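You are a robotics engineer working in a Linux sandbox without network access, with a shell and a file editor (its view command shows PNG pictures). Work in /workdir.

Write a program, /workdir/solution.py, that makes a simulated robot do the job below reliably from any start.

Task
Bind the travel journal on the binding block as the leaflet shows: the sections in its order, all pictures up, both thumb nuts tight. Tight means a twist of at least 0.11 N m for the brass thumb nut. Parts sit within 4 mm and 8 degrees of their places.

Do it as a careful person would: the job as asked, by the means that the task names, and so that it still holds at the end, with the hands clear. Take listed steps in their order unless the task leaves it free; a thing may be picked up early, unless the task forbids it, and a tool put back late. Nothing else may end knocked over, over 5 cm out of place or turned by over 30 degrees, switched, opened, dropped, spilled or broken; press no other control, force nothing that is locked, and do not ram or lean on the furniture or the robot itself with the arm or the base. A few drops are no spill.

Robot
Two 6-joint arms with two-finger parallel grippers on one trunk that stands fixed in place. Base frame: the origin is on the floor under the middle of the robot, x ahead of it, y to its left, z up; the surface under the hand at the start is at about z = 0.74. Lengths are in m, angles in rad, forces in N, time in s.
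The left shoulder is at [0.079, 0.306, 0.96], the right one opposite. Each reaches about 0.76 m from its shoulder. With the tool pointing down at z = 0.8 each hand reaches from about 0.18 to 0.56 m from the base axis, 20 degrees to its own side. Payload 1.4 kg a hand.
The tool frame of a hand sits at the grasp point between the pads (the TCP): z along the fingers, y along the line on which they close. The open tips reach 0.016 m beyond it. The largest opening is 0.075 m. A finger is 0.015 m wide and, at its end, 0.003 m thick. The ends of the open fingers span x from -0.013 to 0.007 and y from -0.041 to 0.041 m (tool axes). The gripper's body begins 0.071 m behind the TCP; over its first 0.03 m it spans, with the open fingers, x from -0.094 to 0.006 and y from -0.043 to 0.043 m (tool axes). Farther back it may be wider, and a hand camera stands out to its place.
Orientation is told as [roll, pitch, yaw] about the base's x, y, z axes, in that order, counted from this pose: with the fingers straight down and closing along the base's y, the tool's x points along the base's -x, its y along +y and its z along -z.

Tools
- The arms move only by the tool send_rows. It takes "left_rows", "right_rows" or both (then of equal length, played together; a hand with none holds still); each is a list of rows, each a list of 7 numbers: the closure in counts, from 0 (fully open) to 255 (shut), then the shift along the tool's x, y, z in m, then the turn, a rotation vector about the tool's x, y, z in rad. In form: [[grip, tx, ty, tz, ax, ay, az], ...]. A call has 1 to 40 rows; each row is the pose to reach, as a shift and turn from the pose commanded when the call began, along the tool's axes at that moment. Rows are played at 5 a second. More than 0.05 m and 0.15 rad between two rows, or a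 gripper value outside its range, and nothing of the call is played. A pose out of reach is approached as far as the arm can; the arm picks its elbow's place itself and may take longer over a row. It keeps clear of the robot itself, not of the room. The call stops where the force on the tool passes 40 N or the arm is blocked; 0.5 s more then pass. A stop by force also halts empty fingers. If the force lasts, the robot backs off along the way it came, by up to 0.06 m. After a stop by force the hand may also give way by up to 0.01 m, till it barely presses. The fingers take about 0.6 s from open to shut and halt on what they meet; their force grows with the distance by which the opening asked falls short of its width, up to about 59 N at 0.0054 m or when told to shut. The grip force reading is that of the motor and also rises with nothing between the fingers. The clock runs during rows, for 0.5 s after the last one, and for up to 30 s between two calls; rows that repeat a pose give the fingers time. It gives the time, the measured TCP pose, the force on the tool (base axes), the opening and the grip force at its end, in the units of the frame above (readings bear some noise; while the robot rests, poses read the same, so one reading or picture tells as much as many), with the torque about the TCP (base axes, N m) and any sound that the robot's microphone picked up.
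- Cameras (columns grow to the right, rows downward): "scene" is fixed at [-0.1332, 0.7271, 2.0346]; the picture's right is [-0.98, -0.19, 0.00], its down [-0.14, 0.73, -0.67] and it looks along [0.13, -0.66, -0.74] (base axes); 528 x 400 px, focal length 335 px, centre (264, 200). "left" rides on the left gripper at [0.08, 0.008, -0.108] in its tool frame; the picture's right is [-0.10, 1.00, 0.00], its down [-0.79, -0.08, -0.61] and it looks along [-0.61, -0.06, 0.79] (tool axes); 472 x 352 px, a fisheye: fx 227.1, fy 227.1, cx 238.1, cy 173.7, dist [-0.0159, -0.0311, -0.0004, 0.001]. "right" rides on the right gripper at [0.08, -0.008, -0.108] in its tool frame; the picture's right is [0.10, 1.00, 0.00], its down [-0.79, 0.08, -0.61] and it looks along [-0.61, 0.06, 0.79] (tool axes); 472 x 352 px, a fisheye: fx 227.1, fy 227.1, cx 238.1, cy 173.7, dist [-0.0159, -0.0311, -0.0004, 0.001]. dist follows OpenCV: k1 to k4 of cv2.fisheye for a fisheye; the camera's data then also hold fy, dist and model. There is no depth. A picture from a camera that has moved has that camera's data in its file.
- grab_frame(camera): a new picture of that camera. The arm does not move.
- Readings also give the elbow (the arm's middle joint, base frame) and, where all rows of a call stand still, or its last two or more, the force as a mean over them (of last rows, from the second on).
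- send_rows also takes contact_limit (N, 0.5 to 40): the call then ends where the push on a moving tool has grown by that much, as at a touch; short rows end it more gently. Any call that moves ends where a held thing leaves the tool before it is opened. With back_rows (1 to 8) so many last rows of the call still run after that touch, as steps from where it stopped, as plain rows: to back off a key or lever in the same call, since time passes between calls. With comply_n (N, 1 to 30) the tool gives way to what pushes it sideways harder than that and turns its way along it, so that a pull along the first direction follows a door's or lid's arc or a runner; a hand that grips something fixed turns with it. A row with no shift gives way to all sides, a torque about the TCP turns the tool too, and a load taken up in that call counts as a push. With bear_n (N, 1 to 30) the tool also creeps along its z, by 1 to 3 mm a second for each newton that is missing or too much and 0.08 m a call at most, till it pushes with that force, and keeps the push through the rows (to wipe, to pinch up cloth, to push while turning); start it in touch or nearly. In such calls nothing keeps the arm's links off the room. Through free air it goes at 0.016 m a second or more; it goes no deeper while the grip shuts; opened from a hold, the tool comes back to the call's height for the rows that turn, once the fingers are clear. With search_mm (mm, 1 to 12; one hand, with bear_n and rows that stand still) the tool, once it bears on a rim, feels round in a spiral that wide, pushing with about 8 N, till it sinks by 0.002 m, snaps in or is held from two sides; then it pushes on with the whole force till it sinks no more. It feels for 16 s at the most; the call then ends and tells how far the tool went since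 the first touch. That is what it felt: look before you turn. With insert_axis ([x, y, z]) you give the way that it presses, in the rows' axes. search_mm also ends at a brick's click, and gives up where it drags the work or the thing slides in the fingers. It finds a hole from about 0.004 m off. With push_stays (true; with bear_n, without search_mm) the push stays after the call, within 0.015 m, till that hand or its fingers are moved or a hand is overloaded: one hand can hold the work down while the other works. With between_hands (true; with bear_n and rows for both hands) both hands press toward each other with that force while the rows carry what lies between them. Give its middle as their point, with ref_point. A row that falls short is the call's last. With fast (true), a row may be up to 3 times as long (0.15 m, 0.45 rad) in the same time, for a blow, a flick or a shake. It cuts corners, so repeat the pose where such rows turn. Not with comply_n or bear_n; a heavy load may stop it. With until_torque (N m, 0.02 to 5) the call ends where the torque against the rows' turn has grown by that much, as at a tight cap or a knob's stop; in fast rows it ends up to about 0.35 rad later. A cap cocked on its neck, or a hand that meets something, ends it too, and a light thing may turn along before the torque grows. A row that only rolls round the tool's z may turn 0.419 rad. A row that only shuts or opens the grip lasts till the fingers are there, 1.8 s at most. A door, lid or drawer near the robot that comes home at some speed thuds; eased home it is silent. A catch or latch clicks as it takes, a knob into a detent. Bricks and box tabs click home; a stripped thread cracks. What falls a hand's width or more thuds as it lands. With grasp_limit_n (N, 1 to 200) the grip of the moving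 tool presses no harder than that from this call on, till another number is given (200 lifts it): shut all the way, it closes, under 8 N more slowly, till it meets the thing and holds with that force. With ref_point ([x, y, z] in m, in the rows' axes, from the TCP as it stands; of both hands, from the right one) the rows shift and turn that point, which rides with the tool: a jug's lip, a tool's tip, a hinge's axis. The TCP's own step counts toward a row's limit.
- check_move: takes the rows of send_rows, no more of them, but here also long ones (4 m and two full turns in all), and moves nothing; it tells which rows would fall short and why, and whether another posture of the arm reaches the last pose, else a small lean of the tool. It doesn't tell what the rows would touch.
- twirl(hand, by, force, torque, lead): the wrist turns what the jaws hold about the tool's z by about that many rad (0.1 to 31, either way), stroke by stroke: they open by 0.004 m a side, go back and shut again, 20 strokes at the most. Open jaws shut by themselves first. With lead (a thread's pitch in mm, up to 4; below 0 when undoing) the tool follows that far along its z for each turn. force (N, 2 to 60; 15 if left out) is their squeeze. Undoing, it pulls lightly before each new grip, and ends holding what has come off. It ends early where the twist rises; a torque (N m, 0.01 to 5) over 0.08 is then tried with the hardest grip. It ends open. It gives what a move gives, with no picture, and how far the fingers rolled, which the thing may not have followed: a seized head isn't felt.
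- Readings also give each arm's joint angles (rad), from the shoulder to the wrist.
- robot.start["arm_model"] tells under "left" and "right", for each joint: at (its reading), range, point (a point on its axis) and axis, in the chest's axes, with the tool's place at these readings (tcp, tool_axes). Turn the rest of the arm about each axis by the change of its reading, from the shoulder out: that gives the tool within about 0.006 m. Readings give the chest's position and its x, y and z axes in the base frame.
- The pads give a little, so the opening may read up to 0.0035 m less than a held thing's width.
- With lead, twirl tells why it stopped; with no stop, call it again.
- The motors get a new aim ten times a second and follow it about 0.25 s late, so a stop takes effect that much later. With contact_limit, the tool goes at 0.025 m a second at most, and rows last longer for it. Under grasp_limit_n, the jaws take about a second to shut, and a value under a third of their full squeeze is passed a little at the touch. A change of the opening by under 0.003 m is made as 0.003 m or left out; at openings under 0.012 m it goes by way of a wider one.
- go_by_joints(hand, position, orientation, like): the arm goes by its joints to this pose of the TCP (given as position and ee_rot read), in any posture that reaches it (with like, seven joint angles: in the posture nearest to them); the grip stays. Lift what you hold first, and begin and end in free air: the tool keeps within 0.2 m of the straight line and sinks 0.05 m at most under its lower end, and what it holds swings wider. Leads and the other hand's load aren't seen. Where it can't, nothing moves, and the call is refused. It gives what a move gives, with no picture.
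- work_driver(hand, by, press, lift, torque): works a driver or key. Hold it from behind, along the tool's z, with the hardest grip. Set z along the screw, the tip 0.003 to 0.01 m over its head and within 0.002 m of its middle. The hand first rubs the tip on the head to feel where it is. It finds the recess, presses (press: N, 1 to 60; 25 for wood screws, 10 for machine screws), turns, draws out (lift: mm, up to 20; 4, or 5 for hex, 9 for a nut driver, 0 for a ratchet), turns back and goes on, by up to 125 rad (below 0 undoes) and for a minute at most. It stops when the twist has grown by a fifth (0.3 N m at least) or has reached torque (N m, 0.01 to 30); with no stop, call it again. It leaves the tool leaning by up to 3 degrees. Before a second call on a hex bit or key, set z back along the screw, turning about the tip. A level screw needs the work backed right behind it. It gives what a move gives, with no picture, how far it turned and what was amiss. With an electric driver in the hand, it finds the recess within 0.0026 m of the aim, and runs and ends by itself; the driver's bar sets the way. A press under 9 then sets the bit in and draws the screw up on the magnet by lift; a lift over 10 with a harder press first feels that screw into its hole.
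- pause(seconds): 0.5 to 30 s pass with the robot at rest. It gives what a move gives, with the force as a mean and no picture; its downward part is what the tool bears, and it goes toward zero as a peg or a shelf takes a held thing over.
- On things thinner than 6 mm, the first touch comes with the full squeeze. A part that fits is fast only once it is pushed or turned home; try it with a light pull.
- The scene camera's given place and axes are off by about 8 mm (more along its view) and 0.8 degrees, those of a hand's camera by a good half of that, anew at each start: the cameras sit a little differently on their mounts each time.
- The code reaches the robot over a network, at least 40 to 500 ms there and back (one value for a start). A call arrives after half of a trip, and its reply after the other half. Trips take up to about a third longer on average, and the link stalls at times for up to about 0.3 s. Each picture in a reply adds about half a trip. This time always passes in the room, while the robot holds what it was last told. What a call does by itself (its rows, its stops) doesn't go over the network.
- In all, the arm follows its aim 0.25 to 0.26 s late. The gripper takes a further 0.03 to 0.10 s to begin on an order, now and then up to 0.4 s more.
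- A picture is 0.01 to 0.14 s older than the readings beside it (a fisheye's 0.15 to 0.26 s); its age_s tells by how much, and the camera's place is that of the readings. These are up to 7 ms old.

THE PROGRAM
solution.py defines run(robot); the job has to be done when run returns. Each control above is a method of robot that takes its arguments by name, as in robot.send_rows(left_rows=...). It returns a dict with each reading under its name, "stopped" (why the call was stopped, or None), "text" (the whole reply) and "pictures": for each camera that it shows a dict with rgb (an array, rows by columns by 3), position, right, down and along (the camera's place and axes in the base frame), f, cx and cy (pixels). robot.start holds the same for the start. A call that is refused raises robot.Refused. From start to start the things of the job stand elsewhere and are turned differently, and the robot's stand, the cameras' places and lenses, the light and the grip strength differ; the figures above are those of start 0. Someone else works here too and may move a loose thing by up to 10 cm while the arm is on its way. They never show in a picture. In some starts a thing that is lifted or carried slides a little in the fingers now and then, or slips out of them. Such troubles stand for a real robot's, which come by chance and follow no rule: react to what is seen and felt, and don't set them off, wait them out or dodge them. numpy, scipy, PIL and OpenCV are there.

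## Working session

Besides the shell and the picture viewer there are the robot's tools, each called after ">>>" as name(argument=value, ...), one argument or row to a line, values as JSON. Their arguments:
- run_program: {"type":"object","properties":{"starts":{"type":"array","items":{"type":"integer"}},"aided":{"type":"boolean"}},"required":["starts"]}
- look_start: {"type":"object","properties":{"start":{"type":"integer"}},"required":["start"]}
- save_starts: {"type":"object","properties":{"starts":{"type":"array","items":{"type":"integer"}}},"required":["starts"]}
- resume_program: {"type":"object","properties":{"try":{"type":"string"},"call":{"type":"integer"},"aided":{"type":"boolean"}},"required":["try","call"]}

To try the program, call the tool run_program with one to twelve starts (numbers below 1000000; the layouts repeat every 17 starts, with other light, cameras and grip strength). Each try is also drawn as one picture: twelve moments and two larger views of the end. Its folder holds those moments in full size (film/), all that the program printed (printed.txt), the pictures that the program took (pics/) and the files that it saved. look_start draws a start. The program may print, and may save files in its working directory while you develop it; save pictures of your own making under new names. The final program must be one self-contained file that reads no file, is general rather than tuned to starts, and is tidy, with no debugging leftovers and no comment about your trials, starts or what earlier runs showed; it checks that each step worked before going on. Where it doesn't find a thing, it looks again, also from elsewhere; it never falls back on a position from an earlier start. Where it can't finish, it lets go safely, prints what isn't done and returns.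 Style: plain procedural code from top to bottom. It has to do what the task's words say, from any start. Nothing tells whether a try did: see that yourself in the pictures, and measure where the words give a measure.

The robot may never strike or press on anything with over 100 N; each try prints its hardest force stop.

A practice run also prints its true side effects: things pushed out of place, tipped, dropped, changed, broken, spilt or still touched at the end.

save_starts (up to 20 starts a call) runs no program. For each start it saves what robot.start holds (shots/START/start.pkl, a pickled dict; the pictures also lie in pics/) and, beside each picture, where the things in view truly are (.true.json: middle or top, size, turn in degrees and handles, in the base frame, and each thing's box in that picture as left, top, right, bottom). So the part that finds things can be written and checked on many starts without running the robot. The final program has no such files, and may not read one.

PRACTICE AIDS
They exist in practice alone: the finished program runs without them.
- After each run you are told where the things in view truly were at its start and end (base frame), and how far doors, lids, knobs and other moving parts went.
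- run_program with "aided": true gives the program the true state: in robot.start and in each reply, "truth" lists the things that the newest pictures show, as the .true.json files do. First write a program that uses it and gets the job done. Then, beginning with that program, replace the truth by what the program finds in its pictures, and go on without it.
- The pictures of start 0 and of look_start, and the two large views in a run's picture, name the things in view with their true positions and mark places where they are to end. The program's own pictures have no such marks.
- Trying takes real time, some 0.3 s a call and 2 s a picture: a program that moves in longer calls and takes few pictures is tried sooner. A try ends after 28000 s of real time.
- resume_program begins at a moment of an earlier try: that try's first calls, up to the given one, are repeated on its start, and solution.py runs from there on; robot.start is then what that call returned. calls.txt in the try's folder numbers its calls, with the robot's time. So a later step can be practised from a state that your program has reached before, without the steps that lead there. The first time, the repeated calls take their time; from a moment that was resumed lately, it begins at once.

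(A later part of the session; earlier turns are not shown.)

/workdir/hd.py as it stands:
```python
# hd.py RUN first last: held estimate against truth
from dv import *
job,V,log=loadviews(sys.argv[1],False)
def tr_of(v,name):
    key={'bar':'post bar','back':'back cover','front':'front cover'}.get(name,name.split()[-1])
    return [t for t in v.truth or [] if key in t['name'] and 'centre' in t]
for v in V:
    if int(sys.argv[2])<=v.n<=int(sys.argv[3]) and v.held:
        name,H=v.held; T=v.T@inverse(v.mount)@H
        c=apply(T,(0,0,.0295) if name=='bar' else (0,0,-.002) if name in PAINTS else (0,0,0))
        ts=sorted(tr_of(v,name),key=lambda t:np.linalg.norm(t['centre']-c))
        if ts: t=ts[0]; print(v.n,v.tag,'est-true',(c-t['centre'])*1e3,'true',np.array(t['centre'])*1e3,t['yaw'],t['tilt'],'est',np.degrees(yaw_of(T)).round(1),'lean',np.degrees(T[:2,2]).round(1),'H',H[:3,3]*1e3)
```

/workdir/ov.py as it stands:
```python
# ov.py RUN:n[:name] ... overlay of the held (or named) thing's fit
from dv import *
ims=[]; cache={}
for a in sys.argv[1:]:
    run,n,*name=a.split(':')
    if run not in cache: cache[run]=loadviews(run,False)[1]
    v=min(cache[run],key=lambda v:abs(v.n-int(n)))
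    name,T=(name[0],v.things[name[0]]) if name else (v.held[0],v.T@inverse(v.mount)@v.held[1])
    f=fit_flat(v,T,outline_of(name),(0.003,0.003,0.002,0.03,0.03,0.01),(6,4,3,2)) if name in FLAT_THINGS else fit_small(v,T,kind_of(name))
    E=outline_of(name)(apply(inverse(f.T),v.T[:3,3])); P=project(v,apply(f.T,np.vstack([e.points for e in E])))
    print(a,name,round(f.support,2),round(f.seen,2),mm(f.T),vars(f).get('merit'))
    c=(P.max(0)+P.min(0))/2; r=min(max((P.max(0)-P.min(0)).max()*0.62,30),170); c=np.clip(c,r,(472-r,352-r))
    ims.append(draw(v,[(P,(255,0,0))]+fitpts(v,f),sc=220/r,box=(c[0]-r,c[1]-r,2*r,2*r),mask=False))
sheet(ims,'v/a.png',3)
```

View /workdir/runs/029_start16/film.png

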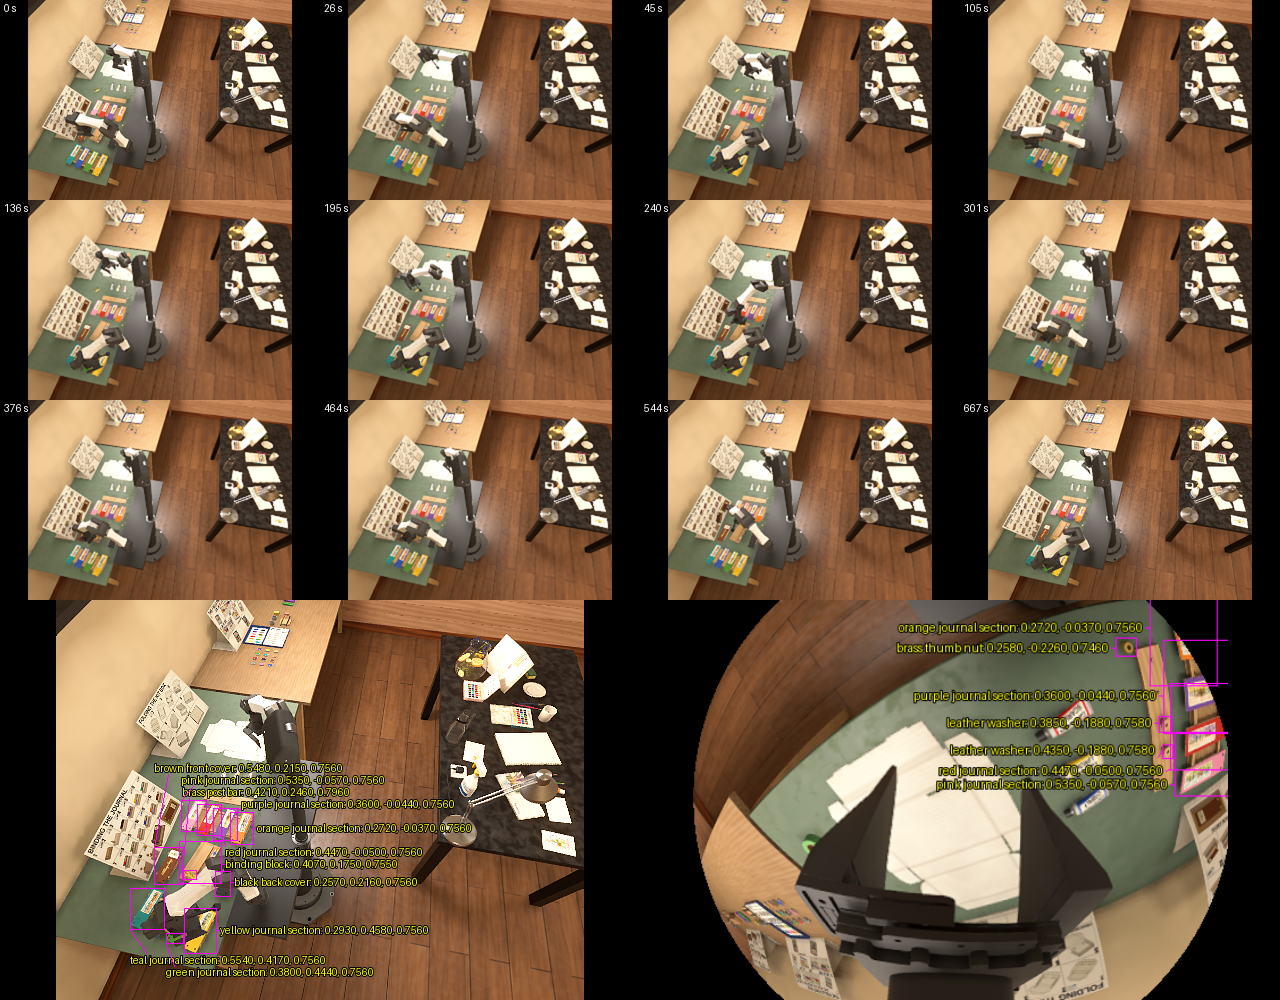

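```bash
cd /workdir && cat src/40_models.py src/52_finding.py
```

```text
# ---------------------------------------------------------------- what the things look like

TABLE_Z, REST_Z, BLOCK_Z = 0.74, 0.754, 0.77
SECTION_PAINTS = {"purple": (150, 97, 180), "yellow": (250, 202, 46), "teal": (53, 161, 152), "red": (232, 66, 54),
                  "green": (94, 156, 58), "pink": (262, 182, 199), "blue": (66, 98, 179), "orange": (264, 155, 66)}
PAINTS = dict(SECTION_PAINTS, back=(66, 58, 53), front=(148, 82, 42))
LIKE = {name: like_paint(np.array(colour), spread=0.08) for name, colour in PAINTS.items()}
MATT_PAINTS = dict(PAINTS, pink=(255, 143, 160), orange=(255, 127, 32))
LIKE_NEAR = {name: like_paint(np.array(colour), 0.3, 1.6, 0.08, (0, 45, 70)) if name in SECTION_PAINTS else
             like_paint(np.array(colour), 0.45, 1.6, 0.08, (0, 45, 70, 95, 120)) for name, colour in MATT_PAINTS.items()}
LIKE_WOOD = like_paint(np.array((225, 172, 113)), 0.62, 1.4, 0.07)
LIKE_PAPER = like_paint(np.array((250, 236, 205)), 0.7, 1.4, 0.12)

# A plate is a section or a cover. Its frame lies in the middle of its top, x from the holes to the free end.
PLATE_HALF = np.array([0.085, 0.0279])
HOLES = np.array([(-0.073, 0.018, 0), (-0.073, -0.018, 0)])
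NEAR_SIGHT = 0.16  # within this distance the paper in a section's side shows apart from its paint
PICTURES = dict({name: (-0.0225, 0.0783, -0.0203, 0.0203) for name in SECTION_PAINTS}, front=(0.0377, 0.0725, -0.024, 0.024))


def thickness(name):
    return 0.004 if name in SECTION_PAINTS else 0.0035


def box_edges(u0, u1, v0, v1, z, sense, like, sigma=0.35, trim=0.002):
    """The four sides of a level rectangle; sense is 1 where like() rates its inside and -1 its outside."""
    return [line_edge((u0 + trim, v0, z), (u1 - trim, v0, z), (0, -sense, 0), like, sigma=sigma),
            line_edge((u0 + trim, v1, z), (u1 - trim, v1, z), (0, sense, 0), like, sigma=sigma),
            line_edge((u0, v0 + trim, z), (u0, v1 - trim, z), (-sense, 0, 0), like, sigma=sigma),
            line_edge((u1, v0 + trim, z), (u1, v1 - trim, z), (sense, 0, 0), like, sigma=sigma)]


def plate_outline(name, holes=True):
    like, (length, width) = LIKE_NEAR[name], PLATE_HALF

    def outline(eye):
        edges = box_edges(-length, length, -width, width, 0, 1, like)
        for edge in edges:
            facing = (eye - edge.points[0]) @ edge.outward[0] / max(eye[2], 0.01)
            if facing > 0:
                edge.sigma = 0.35 + min(1.5 * facing, 1.0)
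                if name == "back":
                    edge.points[:, 2] = -0.003
                elif name != "front":
                    blurred = np.linalg.norm(eye - edge.points, axis=1) > NEAR_SIGHT * facing / np.hypot(1, facing)
                    edge.points[:, 2] = np.where(blurred, -0.003 * (edge.points[:, 0] > -0.05), -0.0005)
        if holes:
            edges += [arc_edge(hole, 0.0033, np.arange(8) * np.pi / 4, -1, like, 0.5) for hole in HOLES]
        if name in PICTURES:
            edges += box_edges(*PICTURES[name], 0, -1, like)
        return edges
    return outline


def plate_marks(name):
    points = patch(-0.081, 0.081, -0.024, 0.024)
    marks = [(LIKE[name], border(-0.092, 0.092, -0.036, 0.036), -0.7)]
    if name in PICTURES:
        u0, u1, _, v1 = PICTURES[name]
        printed = (points[:, 0] > u0 - 0.002) & (points[:, 0] < u1 + 0.002) & (np.abs(points[:, 1]) < v1 + 0.002)
        marks.append((LIKE[name], points[printed][::2], -0.4))
        points = points[~printed]
    return [(LIKE[name], points, 1.0)] + marks


# The block's frame is that of a plate's underside when the plate lies in its place.
BLOCK_HALF, BLOCK_BASE = np.array([0.102, 0.05]), -0.012
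POCKET = pose((-0.073, 0, -0.004))
POCKET_HALF = np.array([0.0099, 0.028])
SWATCHES = np.array([(-0.0801 + 0.02405 * k, -0.0407, BLOCK_BASE + 0.0004) for k in range(8)])


def facing(edges, eye, least):
    """Those edges whose outer side the eye is on."""
    return [e for e in edges if (eye - e.points[0]) @ e.outward[0] > least]


def block_outline(bare):
    def outline(eye):
        length, width = BLOCK_HALF
        rim = box_edges(-length, length, -width, width, BLOCK_BASE - 0.0005, 1, like_brighter)[1:]
        edges = [e for e in rim if not facing([e], eye, 0.004)]
        for u, v, z in SWATCHES:
            edges += box_edges(u - 0.0068, u + 0.0068, v - 0.0058, v + 0.0058, z, -1, like_brighter, 0.4)
        if bare:
            (u, _, _), (du, dv) = POCKET[:3, 3], POCKET_HALF
            edges += facing(box_edges(u - du, u + du, -dv, dv, 0, -1, like_brighter, 0.3), eye, 0.004)
            edges += facing(box_edges(-0.09, 0, -0.03, 0.03, 0, 1, like_brighter, 0.3)[2:3], eye, 0.02)
        return edges
    return outline


def block_marks():
    digits = SWATCHES - (0.012, 0, 0)
    return [(LIKE_WOOD, patch(-0.096, 0.096, -0.022, 0.044, 0.011), 1.0), (LIKE_WOOD, SWATCHES, -0.3),
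            (LIKE_PAPER, np.vstack([digits + (0, v, 0) for v in (-0.004, 0.004)]), 0.4),
            (LIKE_WOOD, border(-0.115, 0.115, -0.063, 0.063), -0.8)]


# The bar's frame lies in the middle of its underside, a nut's and a washer's in their middle; z is the bore.
BAR_HALF, BAR_THICKNESS = np.array([0.009, 0.027]), 0.004
POST_Y, POST_RADIUS, POST_TOP, POST_FLAT = 0.018, 0.0027, 0.06, 0.0012
NUT_RADIUS, NUT_HEIGHT = 0.0073, 0.013
WASHER_RADIUS, WASHER_HEIGHT = 0.009, 0.005


def box_corners(low, high):
    return np.array([(x, y, z) for x in (low[0], high[0]) for y in (low[1], high[1]) for z in (low[2], high[2])])


def rod_edges(centre, radius, z0, z1, eye, like, sigma=0.35):
    """The two sides of an upright rod as the eye sees them."""
    across = np.cross(UP, unit((eye - centre) * (1, 1, 0)))
    return [line_edge(centre + s * radius * across + z0 * UP, centre + s * radius * across + z1 * UP, s * across,
                      like, 0.003, sigma) for s in (1, -1)]


def arc_toward(eye, count, span):
    return np.arctan2(eye[1], eye[0]) + np.linspace(-span, span, count)


def post_edges(eye, lowest):
    edges = []
    for y in (POST_Y, -POST_Y):
        foot, tip = np.array([0, y, 0]), np.array([0, y, POST_TOP])
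        across = unit(np.cross(UP, eye - tip))
        tip = tip + 0.7 * POST_FLAT * np.cross(UP, across) * np.sign(eye[2] - POST_TOP)
        edges += rod_edges(foot, POST_RADIUS, lowest, POST_TOP - 0.005, eye, like_brass)
        edges.append(line_edge(tip - 0.0007 * across, tip + 0.0007 * across, np.cross(eye - tip, across), like_any))
    return edges


def bar_outline(eye):
    edges = post_edges(eye, 0.012)
    face, back = (BAR_THICKNESS, 0) if eye[2] > 0 else (0, BAR_THICKNESS)
    for edge in box_edges(-BAR_HALF[0], BAR_HALF[0], -BAR_HALF[1], BAR_HALF[1], face, 1, like_shiny, trim=0.0025):
        steep = (eye - edge.points[0]) @ edge.outward[0] / abs(eye[2])
        if steep > 0:
            edge.points[:, 2] = back if steep > 1.2 else 0.7 * face + 0.3 * back
            edge.sigma = 0.35 + min(steep, 0.6)
        edges.append(edge)
    return edges


def nut_outline(eye):
    end = np.copysign(NUT_HEIGHT / 2, eye[2])
    edges = rod_edges(np.zeros(3), NUT_RADIUS, -0.005, 0.005, eye, like_brass, 0.5)
    edges.append(arc_edge((0, 0, end), NUT_RADIUS, arc_toward(-eye, 13, 1.35), 1, like_brass))
    edges.append(arc_edge((0, 0, -end), NUT_RADIUS, arc_toward(eye, 9, 1.35), 1, like_brass, 0.7))
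    if abs(unit(eye)[2]) > 0.5:
        edges.append(arc_edge((0, 0, end), 0.0028, np.arange(10) * np.pi / 5, -1, like_brighter))
    return edges


def washer_outline(eye):
    top = (0, 0, WASHER_HEIGHT / 2)
    return [arc_edge(top, WASHER_RADIUS, arc_toward(-eye, 24, 3.01), 1, like_any),
            arc_edge(top, 0.0034, arc_toward(-eye, 9, 1.9), -1, like_brighter)]


def kind_of(name):
    return "plate" if name in PAINTS else name.split()[-1]


def outline_of(name):
    if name in PAINTS:
        return plate_outline(name)
    return {"block": block_outline(True), "bar": bar_outline, "nut": nut_outline, "washer": washer_outline}[kind_of(name)]


def boxes_of(name):
    """Boxes, each as its lowest and highest corner, that hold a thing."""
    if name in PAINTS:
        return [(np.r_[-PLATE_HALF, -thickness(name)], np.r_[PLATE_HALF, 0])]
    if name == "block":
        return [(np.r_[-BLOCK_HALF, TABLE_Z - BLOCK_Z], np.r_[BLOCK_HALF, BLOCK_BASE]),
                ((-0.09, -0.034, BLOCK_BASE), (-0.057, 0.034, 0)), ((-0.057, -0.022, BLOCK_BASE), (0.087, 0.022, 0))]
    if name == "bar":
        return [(np.r_[-BAR_HALF, 0], np.r_[BAR_HALF, BAR_THICKNESS])] + [
            ((-POST_RADIUS, y - POST_RADIUS, 0), (POST_RADIUS, y + POST_RADIUS, POST_TOP)) for y in (POST_Y, -POST_Y)]
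    half = np.array((NUT_RADIUS, NUT_RADIUS, NUT_HEIGHT / 2) if kind_of(name) == "nut" else
                    (WASHER_RADIUS, WASHER_RADIUS, WASHER_HEIGHT / 2))
    return [(-half, half)]


def corners_of(name):
    return np.vstack([box_corners(*box) for box in boxes_of(name)])


def paint_misses(colour):
    """How unlike each paint a colour is, allowing for more or less light and for sheen."""
    gains, sheens = [a.reshape(-1, 1) for a in np.meshgrid(np.geomspace(0.55, 1.7, 40), np.arange(-30, 61, 5))]
    odd = (np.log(gains[:, 0]) / 0.2) ** 2 + (sheens[:, 0] / 15) ** 2
    return {name: ((((np.clip(gains * paint + sheens, 0, 255) - colour) / (4 + 0.025 * colour)) ** 2).sum(1) + odd).min()
            for name, paint in PAINTS.items()}


def colour_at(view, points):
    """The middle colour at those points that the view shows, or None."""
    pixels = project(view, points)
    shown = sample(view.clear, pixels) > 0.99
    return np.median(sample(view.image, pixels)[shown], 0) * GREY if shown.sum() >= 4 else None


def has_paint(view, T, name):
    colour = colour_at(view, apply(T, plate_marks(name)[0][1]))
    misses = paint_misses(colour) if colour is not None else None
    return misses is not None and misses[name] < min(misses.values()) + 3


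def spot_flat(view, name, z, spread):
    """Looks all over a picture for the block or a plate that lies at about this height."""
    plan = from_above(view, z + (BLOCK_BASE / 2 if name == "block" else 0), 0.0025)
    best = None
    for T in match_pattern(plan, block_marks() if name == "block" else plate_marks(name), np.arange(48) * np.pi / 24):
        T[2, 3] = z
        fit = fit_outline(view, T, outline_of(name), spread, (10, 7, 5, 3, 2, 2))
        if fit.support > 0.6 and fit.seen > 0.55 and (best is None or fit.count > best.count):
            if name == "block" or has_paint(view, fit.T, name):
                best = fit
    return best


# ---------------------------------------------------------------- looking again

def fits_well(fit, seen=0.4):
    return fit.support > 0.6 and fit.seen > seen


def lean_of(T):
    return np.arccos(np.clip(T[2, 2], -1, 1))


def hole_contrast(view, T):
    """How much a plate's holes stand out from it, or None if they are out of sight."""
    contrasts = []
    for hole in HOLES:
        inner, outer = (colour_at(view, apply(T, hole + ring(radius, 0))) for radius in (0.0015, 0.006))
        if inner is not None and outer is not None:
            contrasts.append(np.linalg.norm(inner - outer) / (np.linalg.norm(outer) + 20))
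    return np.mean(contrasts) if contrasts else None


def holes_first(view, T):
    """The pose of a plain plate, turned round if its holes show at the other end."""
    turned = T @ flat_pose(0, 0, 0, np.pi)
    here, there = hole_contrast(view, T), hole_contrast(view, turned)
    return turned if here is not None and there is not None and there > 2 * here + 0.08 else T


def see(job, view, name, outline=None, seen=0.4):
    """A thing's pose as this view has it, if it is about where it was last; the arms learn from the sighting."""
    thing, outline = job.things[name], outline or outline_of(name)
    if name not in FLAT_THINGS:
        fit = fit_small(view, thing.T, kind_of(name), STANDING * (0.5, 0.5, 0.5, 1, 1, 1))
        if fit.merit < 0.4 and (fit.support < 0.7 or fit.seen < 0.8):
            return None
        return slid_to(view, fit.T, thing.T[2, 3]) if thing.level else fit.T
    fit = fit_flat(view, thing.T, outline, STANDING * (1, 1, 0.5, 1, 1, 0.6) if thing.level else 2 * CLOSE)
    if not fits_well(fit, seen):
        return None
    if not thing.level:
        return fit.T
    free = fit_outline(view, fit.T, outline, 3 * CLOSE, (3, 2))
    if distance(fit.T, thing.T) > 0.004 or abs(wrap(yaw_of(fit.T) - yaw_of(thing.T))) > 0.02:
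        thing = job.things[name] = thing_at(levelled(fit.T, thing.T[2, 3]), level=True)
    note_sighting(job, view, free, thing)
    calibrate(job, 1)
    T = inverse(view.T) @ fit.T
    fit = fit_outline(placed(view), levelled(view.T @ T, (view.T @ T)[2, 3]), outline, STANDING * (1, 1, 0.5, 1, 1, 0.6), (3, 2))
    return levelled(fit.T, fit.T[2, 3])


def resting(job, T, kind):
    """A small part's pose, moved to the nearest height at which such a part rests there."""
    floors = (TABLE_Z, BOARD_Z, PEG_Z) if kind == "washer" else (TABLE_Z, BOARD_Z)
    if any((np.abs(apply(inverse(rest), T[:3, 3])[:2]) < rest_boxes(name)[0][1][:2]).all() for name, rest in job.rests.items()):
        floors = (TRAY_Z, REST_Z)
    if (np.abs(apply(inverse(job.things["block"].T), T[:3, 3])[:2]) < BLOCK_HALF).all():
        floors = (BLOCK_Z + BLOCK_BASE, BLOCK_Z + stack_height(job))
    steps = np.array(floors) - TABLE_Z + table_height(T, kind) - T[2, 3]
    step = steps[np.abs(steps).argmin()]
    return shifted(T, UP * step) if abs(step) < 0.0045 else T


def has_room(job, T, name):
    """Whether a small part could be there: within reach, not in the air and not inside another thing."""
    middle = apply(T, corners_of(name).mean(0, keepdims=True))
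    boxes = obstacles(job, [name], rests=False)
    under = np.r_[middle[0, :2], apply(T, corners_of(name))[:, 2].min() - 0.025]
    borne_up = under[2] < TABLE_Z or clearance(boxes, under[None])[0] < 0.02
    return middle[0, 0] < 0.73 and abs(middle[0, 1]) < 0.62 and borne_up and clearance(boxes, middle)[0] > 0


def inspect_small(job, name):
    """Looks at a small part from two sides; False if it is not to be seen near its last place."""
    kind, thing, sightings = kind_of(name), job.things[name], []
    others = [other for other in job.things if other != name and other not in FLAT_THINGS]
    for swing in (-0.75, 0.75, 0):
        middle = apply(thing.T, corners_of(name).mean(0))
        view = past_things(job, look_at(job, middle, 0.07 if kind == "bar" else 0.05, swing), others)
        fits = [fit_small(view, thing.T, kind)] + spot_small(past_things(job, view, FLAT_THINGS), kind)
        fit = max(fits, key=lambda fit: fit.merit - 2 * distance(fit.T, thing.T))
        if fit.merit > 0.5 and distance(fit.T, thing.T) < 0.16:
            sightings.append((view, fit))
            place = agreed_places(sightings, kind)[0]
            agreed = (place.misses < 0.0065).sum() > 1
            thing.T = resting(job, place.T if agreed else fit.T, kind)
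            if agreed and has_room(job, thing.T, name):
                if kind == "bar":
                    for view, _ in sightings[-2:]:
                        thing.T = fit_small(view, thing.T, kind, (0.001, 0.001, 0.001, 0.03, 0.03, 0.03)).T
                return True
        elif not sightings and swing > 0:
            break
    return False


def plate_places(view, name, heights):
    """The poses at which a picture shows this plate."""
    fits = [spot_flat(view, name, z, 2 * ROUGH) for z in heights]
    return sorted([fit for fit in fits if fit], key=lambda fit: -fit.count)


def inspect_plate(job, name):
    """Looks at a plate from above; False if it is not to be seen near its last place."""
    for swing in (0, 0.75):
        last = job.things[name].T
        view = look_at(job, last[:3, 3], 0.09, swing)
        fits = [fit_outline(view, last, outline_of(name), ROUGH, (10, 7, 5, 3, 2, 2))]
        if fits[0].support < 0.9 or fits[0].seen < 0.55:
            fits += plate_places(view, name, (last[2, 3], REST_Z + thickness(name)))
            fits += [fit_flat(view, levelled(fit.T, last[2, 3]), outline_of(name), 1.5 * CLOSE) for fit in fits if fit.support > 0.4]
        fit = max(fits, key=worth)
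        if fit.support > 0.65 and fit.seen > 0.55:
            T = holes_first(view, fit.T) if name == "back" else fit.T
            tops = [floor + thickness(name) for floor in (REST_Z, TABLE_Z) if abs(floor + thickness(name) - T[2, 3]) < 0.0045]
            level = bool(tops) and lean_of(T) < 0.03
            job.things[name] = thing_at(levelled(T, tops[0]) if level else T, level)
            if distance(T, last) < 0.05:
                return True
    return False


def views_round(job, point):
    return [look_at(job, point + offset, 0.12, swing) for offset, swing in (
        ((0, 0, 0), 0), ((-0.03, 0.06, 0), 1.1), ((-0.03, -0.06, 0), -1.1), ((-0.1, 0, 0), 0))]


def likely_places(job, views, name):
    if name in PAINTS:
        fits = [fit for view in views for fit in plate_places(view, name, (TABLE_Z + 0.01, BLOCK_Z + 0.015))]
        return [fit.T for fit in sorted(fits, key=lambda fit: -fit.count)[:2]]
    others = [other for other in job.things if other != name]
    places = small_places(job, views, kind_of(name), others)[:2]
    places += small_places(job, views, kind_of(name), [other for other in others if other not in FLAT_THINGS])[:2]
    return [place.T for place in places if place.weight > 0.4 and has_room(job, place.T, name)]


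def find(job, name):
    """Makes sure where a thing is: it looks where the thing was, then round that place, then everywhere."""
    inspect = inspect_plate if name in PAINTS else inspect_small
    if name in job.things and (job.things[name].sure or inspect(job, name)):
        job.things[name].sure = True
        return
    last = job.things.pop(name, None)
    for search in range(0 if last else 1, 3):
        views = survey_views(job, (0.05 * (search - 1), 0, 0)) if search else views_round(job, np.r_[last.T[:2, 3], REST_Z])
        for T in likely_places(job, views, name):
            job.things[name] = thing_at(T, sure=False)
            if inspect(job, name):
                job.things[name].sure = True
                return
            del job.things[name]
    raise RuntimeError("the %s is not to be found" % name)


def stack_height(job):
    return sum(thickness(name) for name, thing in job.things.items() if name in PAINTS and thing.on_block is not None)


def note_on_block(job, name, T):
    """Notes that a part has its place, given in the block's frame."""
    job.things[name] = thing_at(job.things["block"].T @ T)
    job.things[name].on_block = T


def see_block(job, view):
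    """The block's pose as this view has it; what lies on the block goes with it."""
    loaded = "bar" in job.things and job.things["bar"].on_block is not None
    clear = past_load(view)
    if loaded:
        clear = without(clear, apply(job.things["block"].T, box_corners((-0.087, -0.031, 0), (0.087, 0.031, stack_height(job)))))
    B = see(job, clear, "block", block_outline(not loaded), 0.15)
    placed(view)
    for thing in job.things.values():
        if thing.on_block is not None:
            thing.T = job.things["block"].T @ thing.on_block
    return B


def find_block(job):
    """Finds the block again, by the top plate once it bears one."""
    stack = [name for name, thing in job.things.items() if name in PAINTS and thing.on_block is not None]
    top = max(stack, key=lambda name: job.things[name].on_block[2, 3]) if stack else "block"
    for swing, away in ((0, 0.1), (0.75, 0.14), (-0.75, 0.14)):
        view = look_at(job, job.things[top].T[:3, 3], away, swing)
        if see_block(job, view) is not None:
            job.things["block"].sure = True
            return
        fit = spot_flat(view, top, job.things[top].T[2, 3], CLOSE)
        if fit:
            turned = abs(wrap(yaw_of(fit.T) - yaw_of(job.things["block"].T))) > np.pi / 2
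            job.things["block"] = thing_at(levelled(fit.T @ flat_pose(0, 0, 0, np.pi * turned), BLOCK_Z), level=True)
    raise RuntimeError("the block is not to be found")
```

```bash
cd /workdir && cat dv.py sv.py ov.py hd.py | head -150
```

```text
import glob,pickle,sys
for f in sorted(glob.glob('/workdir/src/*.py')): exec(compile(open(f).read(),f,'exec'))
np.set_printoptions(linewidth=220,suppress=True,precision=2)
def nominal(h):
    R=Rotation.from_rotvec([-0.4967,-0.5476,1.6012] if h=='left' else [-0.5334,-0.4838,1.4155]).as_matrix()
    return pose((0.08,0.008*SIDE[h],-0.108),R)
def oldviews(d):
    log=pickle.load(open(f'/workdir/runs/{d}/log.pkl','rb')); last=log[0][2]; V=[]; prev={h:None for h in HANDS}; cmd={}
    for n,k,r in log:
        if r and 'left_position' in r: last=r
        if n=='cmd': cmd[k['h']]=pose(k['p'],k['R'])
        if n=='grab_frame':
            h=k['camera']; pic=r['pictures'][h]; Tt=read_pose(last,h)
            V.append(Record(hand=h,rgb=pic['rgb'],image=pic['rgb'].astype(np.float32)/110,lens=make_lens(pic),opening=last[h+'_opening'],tool=Tt,q=joints_for(h,Tt),qc=joints_for(h,cmd[h]),reply=last))
    M={}
    for h in HANDS:
        w=[v for v in V if v.hand==h and v.tool[2,3]>1.1 and v.opening>0.07]
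        if w: M[h],s=find_mount(w[0],nominal(h),w[0].opening); print(d,h,difference(M[h],nominal(h))*1e3,round(s,2))
        else: M[h]=nominal(h)
    for v in V: v.mount=M[v.hand]; v.T=v.tool@v.mount; v.clear=clear_mask(v.lens,v.mount,v.opening)
    return V
def draw(view,items,sc=3,box=None,mask=True):
    rgb=view.rgb.copy()
    if mask: rgb[...,2]=np.where(view.clear>0,rgb[...,2],np.maximum(rgb[...,2],110))
    im=cv2.resize(rgb[...,::-1],None,fx=sc,fy=sc,interpolation=cv2.INTER_CUBIC)
    for uv,col in items:
        for u in np.reshape(uv,(-1,2)): cv2.circle(im,tuple(np.round(((u+0.5)*sc-0.5)*16).astype(int).tolist()),16,col,-1,cv2.LINE_AA,shift=4)
    if box is not None: x,y,w,h=[int(b*sc) for b in box]; im=im[max(y,0):y+h,max(x,0):x+w]
    return np.ascontiguousarray(im[::-1,::-1])
def fitpts(view,f):
    if not f.count: return []
    return [(f.found.pixels[f.good],(0,255,0)),(f.found.pixels[~f.good],(0,0,255))]
def sheet(ims,out,cols):
    H=max(i.shape[0] for i in ims); W=max(i.shape[1] for i in ims)
    ims=[cv2.copyMakeBorder(i,0,H-i.shape[0]+2,0,W-i.shape[1]+2,0) for i in ims]
    while len(ims)%cols: ims.append(np.zeros_like(ims[0]))
    cv2.imwrite(out,np.vstack([np.hstack(ims[i:i+cols]) for i in range(0,len(ims),cols)]))
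COLS=[(200,0,0),(0,140,0),(0,0,220),(160,0,160),(0,140,200),(120,120,0),(0,0,0),(120,120,120)]
def plot(series,w=300,h=260,title='',line=True):
    im=np.full((h,w,3),255,np.uint8); X=np.concatenate([s[0] for s in series]); Y=np.concatenate([s[1] for s in series])
    x0,x1,y0,y1=X.min(),X.max()+1e-9,Y.min(),Y.max()+1e-9
    f=lambda x,y:(int(30+(x-x0)/(x1-x0)*(w-36)),int(h-16-(y-y0)/(y1-y0)*(h-30)))
    def ticks(a,b):
        s=10**np.floor(np.log10((b-a)/2.5)); s*=[1,2,5][int(np.searchsorted([2,5],(b-a)/2.5/s))]; return np.arange(np.ceil(a/s),b/s)*s
    for t in ticks(x0,x1): cv2.line(im,f(t,y0),f(t,y1),(220,220,220)); cv2.putText(im,f'{t:g}',(f(t,y0)[0]-8,h-3),0,0.35,(0,0,0))
    for t in ticks(y0,y1): cv2.line(im,f(x0,t),f(x1,t),(220,220,220)); cv2.putText(im,f'{t:g}',(1,f(x0,t)[1]+3),0,0.35,(0,0,0))
    for k,(x,y) in enumerate(series):
        P=[f(a,b) for a,b in zip(x,y)]
        if line: cv2.polylines(im,[np.array(P)],False,COLS[k%8],1,cv2.LINE_AA)
        for p in P: cv2.circle(im,p,1+(not line),COLS[k%8],-1)
    cv2.putText(im,title,(34,11),0,0.4,(0,0,0)); return im
def rect(view,P,z,u0,u1,v0,v1,res=0.00025,grid=10):
    U,W=np.meshgrid(np.arange(u0,u1,res)+res/2,np.arange(v1,v0,-res)-res/2); uv=project(view,apply(P,np.stack([U,W,U*0+z],-1)))
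    im=cv2.remap(view.rgb,uv.astype(np.float32),None,cv2.INTER_CUBIC)[...,::-1].copy(); ov=im.copy()
    for x in range(int(np.ceil(u0*1000/grid))*grid,int(u1*1000)+1,grid):
        c=int(round((x/1000-u0)/res)); cv2.line(ov,(c,0),(c,9999),(255,255,255) if x else (0,255,255))
        if x%(2*grid)==0: cv2.putText(im,str(x),(c+2,10),0,0.4,(255,255,255));cv2.putText(ov,str(x),(c+2,10),0,0.4,(255,255,255))
    for y in range(int(np.ceil(v0*1000/grid))*grid,int(v1*1000)+1,grid):
        c=int(round((v1-y/1000)/res)); cv2.line(ov,(0,c),(9999,c),(255,255,255) if y else (0,255,255))
        if y%(2*grid)==0: cv2.putText(im,str(y),(2,c-2),0,0.4,(255,255,255));cv2.putText(ov,str(y),(2,c-2),0,0.4,(255,255,255))
    return cv2.addWeighted(im,0.7,ov,0.3,0)
NAMES={'black':'back','brown':'front','binding':'block'}
def truth_poses(T):
    out={}
    for t in T:
        if 'yaw' not in t: continue
        n=t['name'].split()[0]; n=NAMES.get(n,n)
        if 'section' in t['name'] or 'cover' in t['name']: out[n]=flat_pose(*t['centre'][:2],t['centre'][2]+0.002,np.radians(t['yaw']))
        elif n=='block': out[n]=flat_pose(*t['centre'][:2],0.77,np.radians(t['yaw']))
    return out
def quiet(f,*a):
    import io,contextlib
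    with contextlib.redirect_stdout(io.StringIO()): return f(*a)

# ---- dev harness
import os,time,traceback
class Spy:
    def __init__(s,robot,n=0): s.r=robot; s.start=robot.start; s.Refused=robot.Refused; s.n=n; s.last=robot.start; s.t=robot.start.get('time',0); s.truth=robot.start.get('truth'); s.log=[]; s.views=[]; s.tag=''
    def __getattr__(s,n):
        f=getattr(s.r,n)
        def g(**k):
            s.n+=1
            r=f(**k); s.t=r.get('time',s.t); s.truth=r.get('truth',s.truth)
            if 'left_position' in r: s.last=r
            s.log.append((s.n,n,k,{a:b for a,b in r.items() if a not in('pictures','truth')}))
            if r.get('stopped'): print(f'   [call {s.n} {n} stopped: {r["stopped"]}]')
            return r
        return g
_look=look
def look(job,arm):
    v=_look(job,arm); r=job.robot
    r.views.append(dict(n=r.n,tag=sys._getframe(1).f_code.co_name+':'+r.tag,hand=arm.hand,q=v.q,T=v.T.copy(),rgb=np.round(v.image*GREY).astype(np.uint8),opening=arm.opening,mount=arm.mount,lens=arm.lens,truth=r.truth,held=None if arm.held is None else (arm.held.name,arm.held.T.copy()),things={k:t.T.copy() for k,t in job.things.items()}))
    return v
def checkpoint(job,name):
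    r=job.robot; job.robot=None
    pickle.dump((r.n,job),open(f'ck_{name}.pkl','wb')); job.robot=r; print(f'## checkpoint {name} call {r.n} t={r.t}')
def restore(robot,path):
    n,job=pickle.load(open(path,'rb')); job.robot=Spy(robot,n); return job
def finish(job):
    r=job.robot; pickle.dump(dict(views=r.views,log=r.log),open('dev.pkl','wb')); checkpoint(job,'end')
def loadviews(d,recal=True):
    D=pickle.load(open(f'/workdir/runs/{d}/dev.pkl','rb')); job=pickle.load(open(f'/workdir/runs/{d}/ck_end.pkl','rb'))[1]; V=[]
    for x in D['views']:
        v=Record(**x); v.arm=job.arms[v.hand]; v.image=v.rgb.astype(np.float32)/GREY; v.clear=clear_mask(v.lens,v.arm.mount,v.opening)
        if recal: placed(v)
        V.append(v)
    return job,V,D['log']
def mm(T): return np.round(np.r_[T[:3,3]*1000,np.degrees(yaw_of(T))],1)
def show(V,out='v/a.png',cols=3,sc=1.2):
    ims=[]
    for v in V:
        im=cv2.resize(np.ascontiguousarray(v.rgb[::-1,::-1,::-1]),None,fx=sc,fy=sc,interpolation=cv2.INTER_CUBIC)
        cv2.putText(im,f'{v.n} {v.hand[0]} {v.tag}',(3,14),0,0.45,(0,255,255),1); ims.append(im)
    sheet(ims,out,cols)
def all_truth(job):
    out=[]
    for T in [job.robot.start.get('truth')]+[v['truth'] for v in job.robot.views]:
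        for t in T or []:
            if 'centre' in t and not any(o['name']==t['name'] and np.linalg.norm(np.subtract(o['centre'],t['centre']))<0.004 for o in out): out.append(t)
    return out
def report(job):
    T=truth_poses(all_truth(job))
    print('errors',job.errors[:15]*1e3,job.errors[15:]*1e3,len(job.sightings))
    for n in FLAT_THINGS:
        print(n,(mm(job.things[n].T)-mm(T[n])) if n in job.things and n in T else 'MISSING' if n not in job.things else 'notruth',end='; ')
    print()
def recal(job,V):
    V=[v for v in V if v.tag[:5]!='learn' and 'hand' not in v.tag]
    for it in range(2):
        job.sightings=[]
        for v in V:
            for n in FLAT_THINGS:
                t=job.things[n]; f=fit_outline(placed(v),t.T,outline_of(n),CLOSE*2,(5,3,2.5,2))
                if f.support>0.65 and f.seen>0.45 and distance(v.T,t.T)<0.3: note_sighting(job,v,f,t)
        calibrate(job,3)
    for v in V: placed(v)
def truth_shift(job):
    T=truth_poses(job.truth); return np.r_[np.median([job.things[n].T[:2,3]-T[n][:2,3] for n in T if n in job.things],0),0]
def zoom(v,p,half=0.02,size=240,items=(),gamma=1):
    c=project(v,p); r=half*v.lens.f/np.linalg.norm(np.subtract(p,v.T[:3,3])); k=size/(2*r)
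    A=np.array([[-k,0,size/2+k*c[0]],[0,-k,size/2+k*c[1]]]); im=cv2.warpAffine((255*(v.rgb[...,::-1]/255.)**gamma).astype(np.uint8),A,(size,size),flags=cv2.INTER_CUBIC)
    for uv,col in items:
        for u in np.reshape(uv,(-1,2)): cv2.circle(im,tuple(np.round((A@np.r_[u,1])*16).astype(int).tolist()),14,col,-1,cv2.LINE_AA,shift=4)
    return im
def read_pose(reply, hand):
    return pose(reply[hand + "_position"], Rotation.from_euler("xyz", reply[hand + "_ee_rot"]).as_matrix() @ TOOL_DOWN)
# sv.py RUN n1 n2 ... [c=cols] [s=scale]: show views by call number
from dv import *
job,V,log=loadviews(sys.argv[1],False); a=sys.argv[2:]
o={x.split('=')[0]:float(x.split('=')[1]) for x in a if '=' in x}; ns=[int(x) for x in a if '=' not in x]
```

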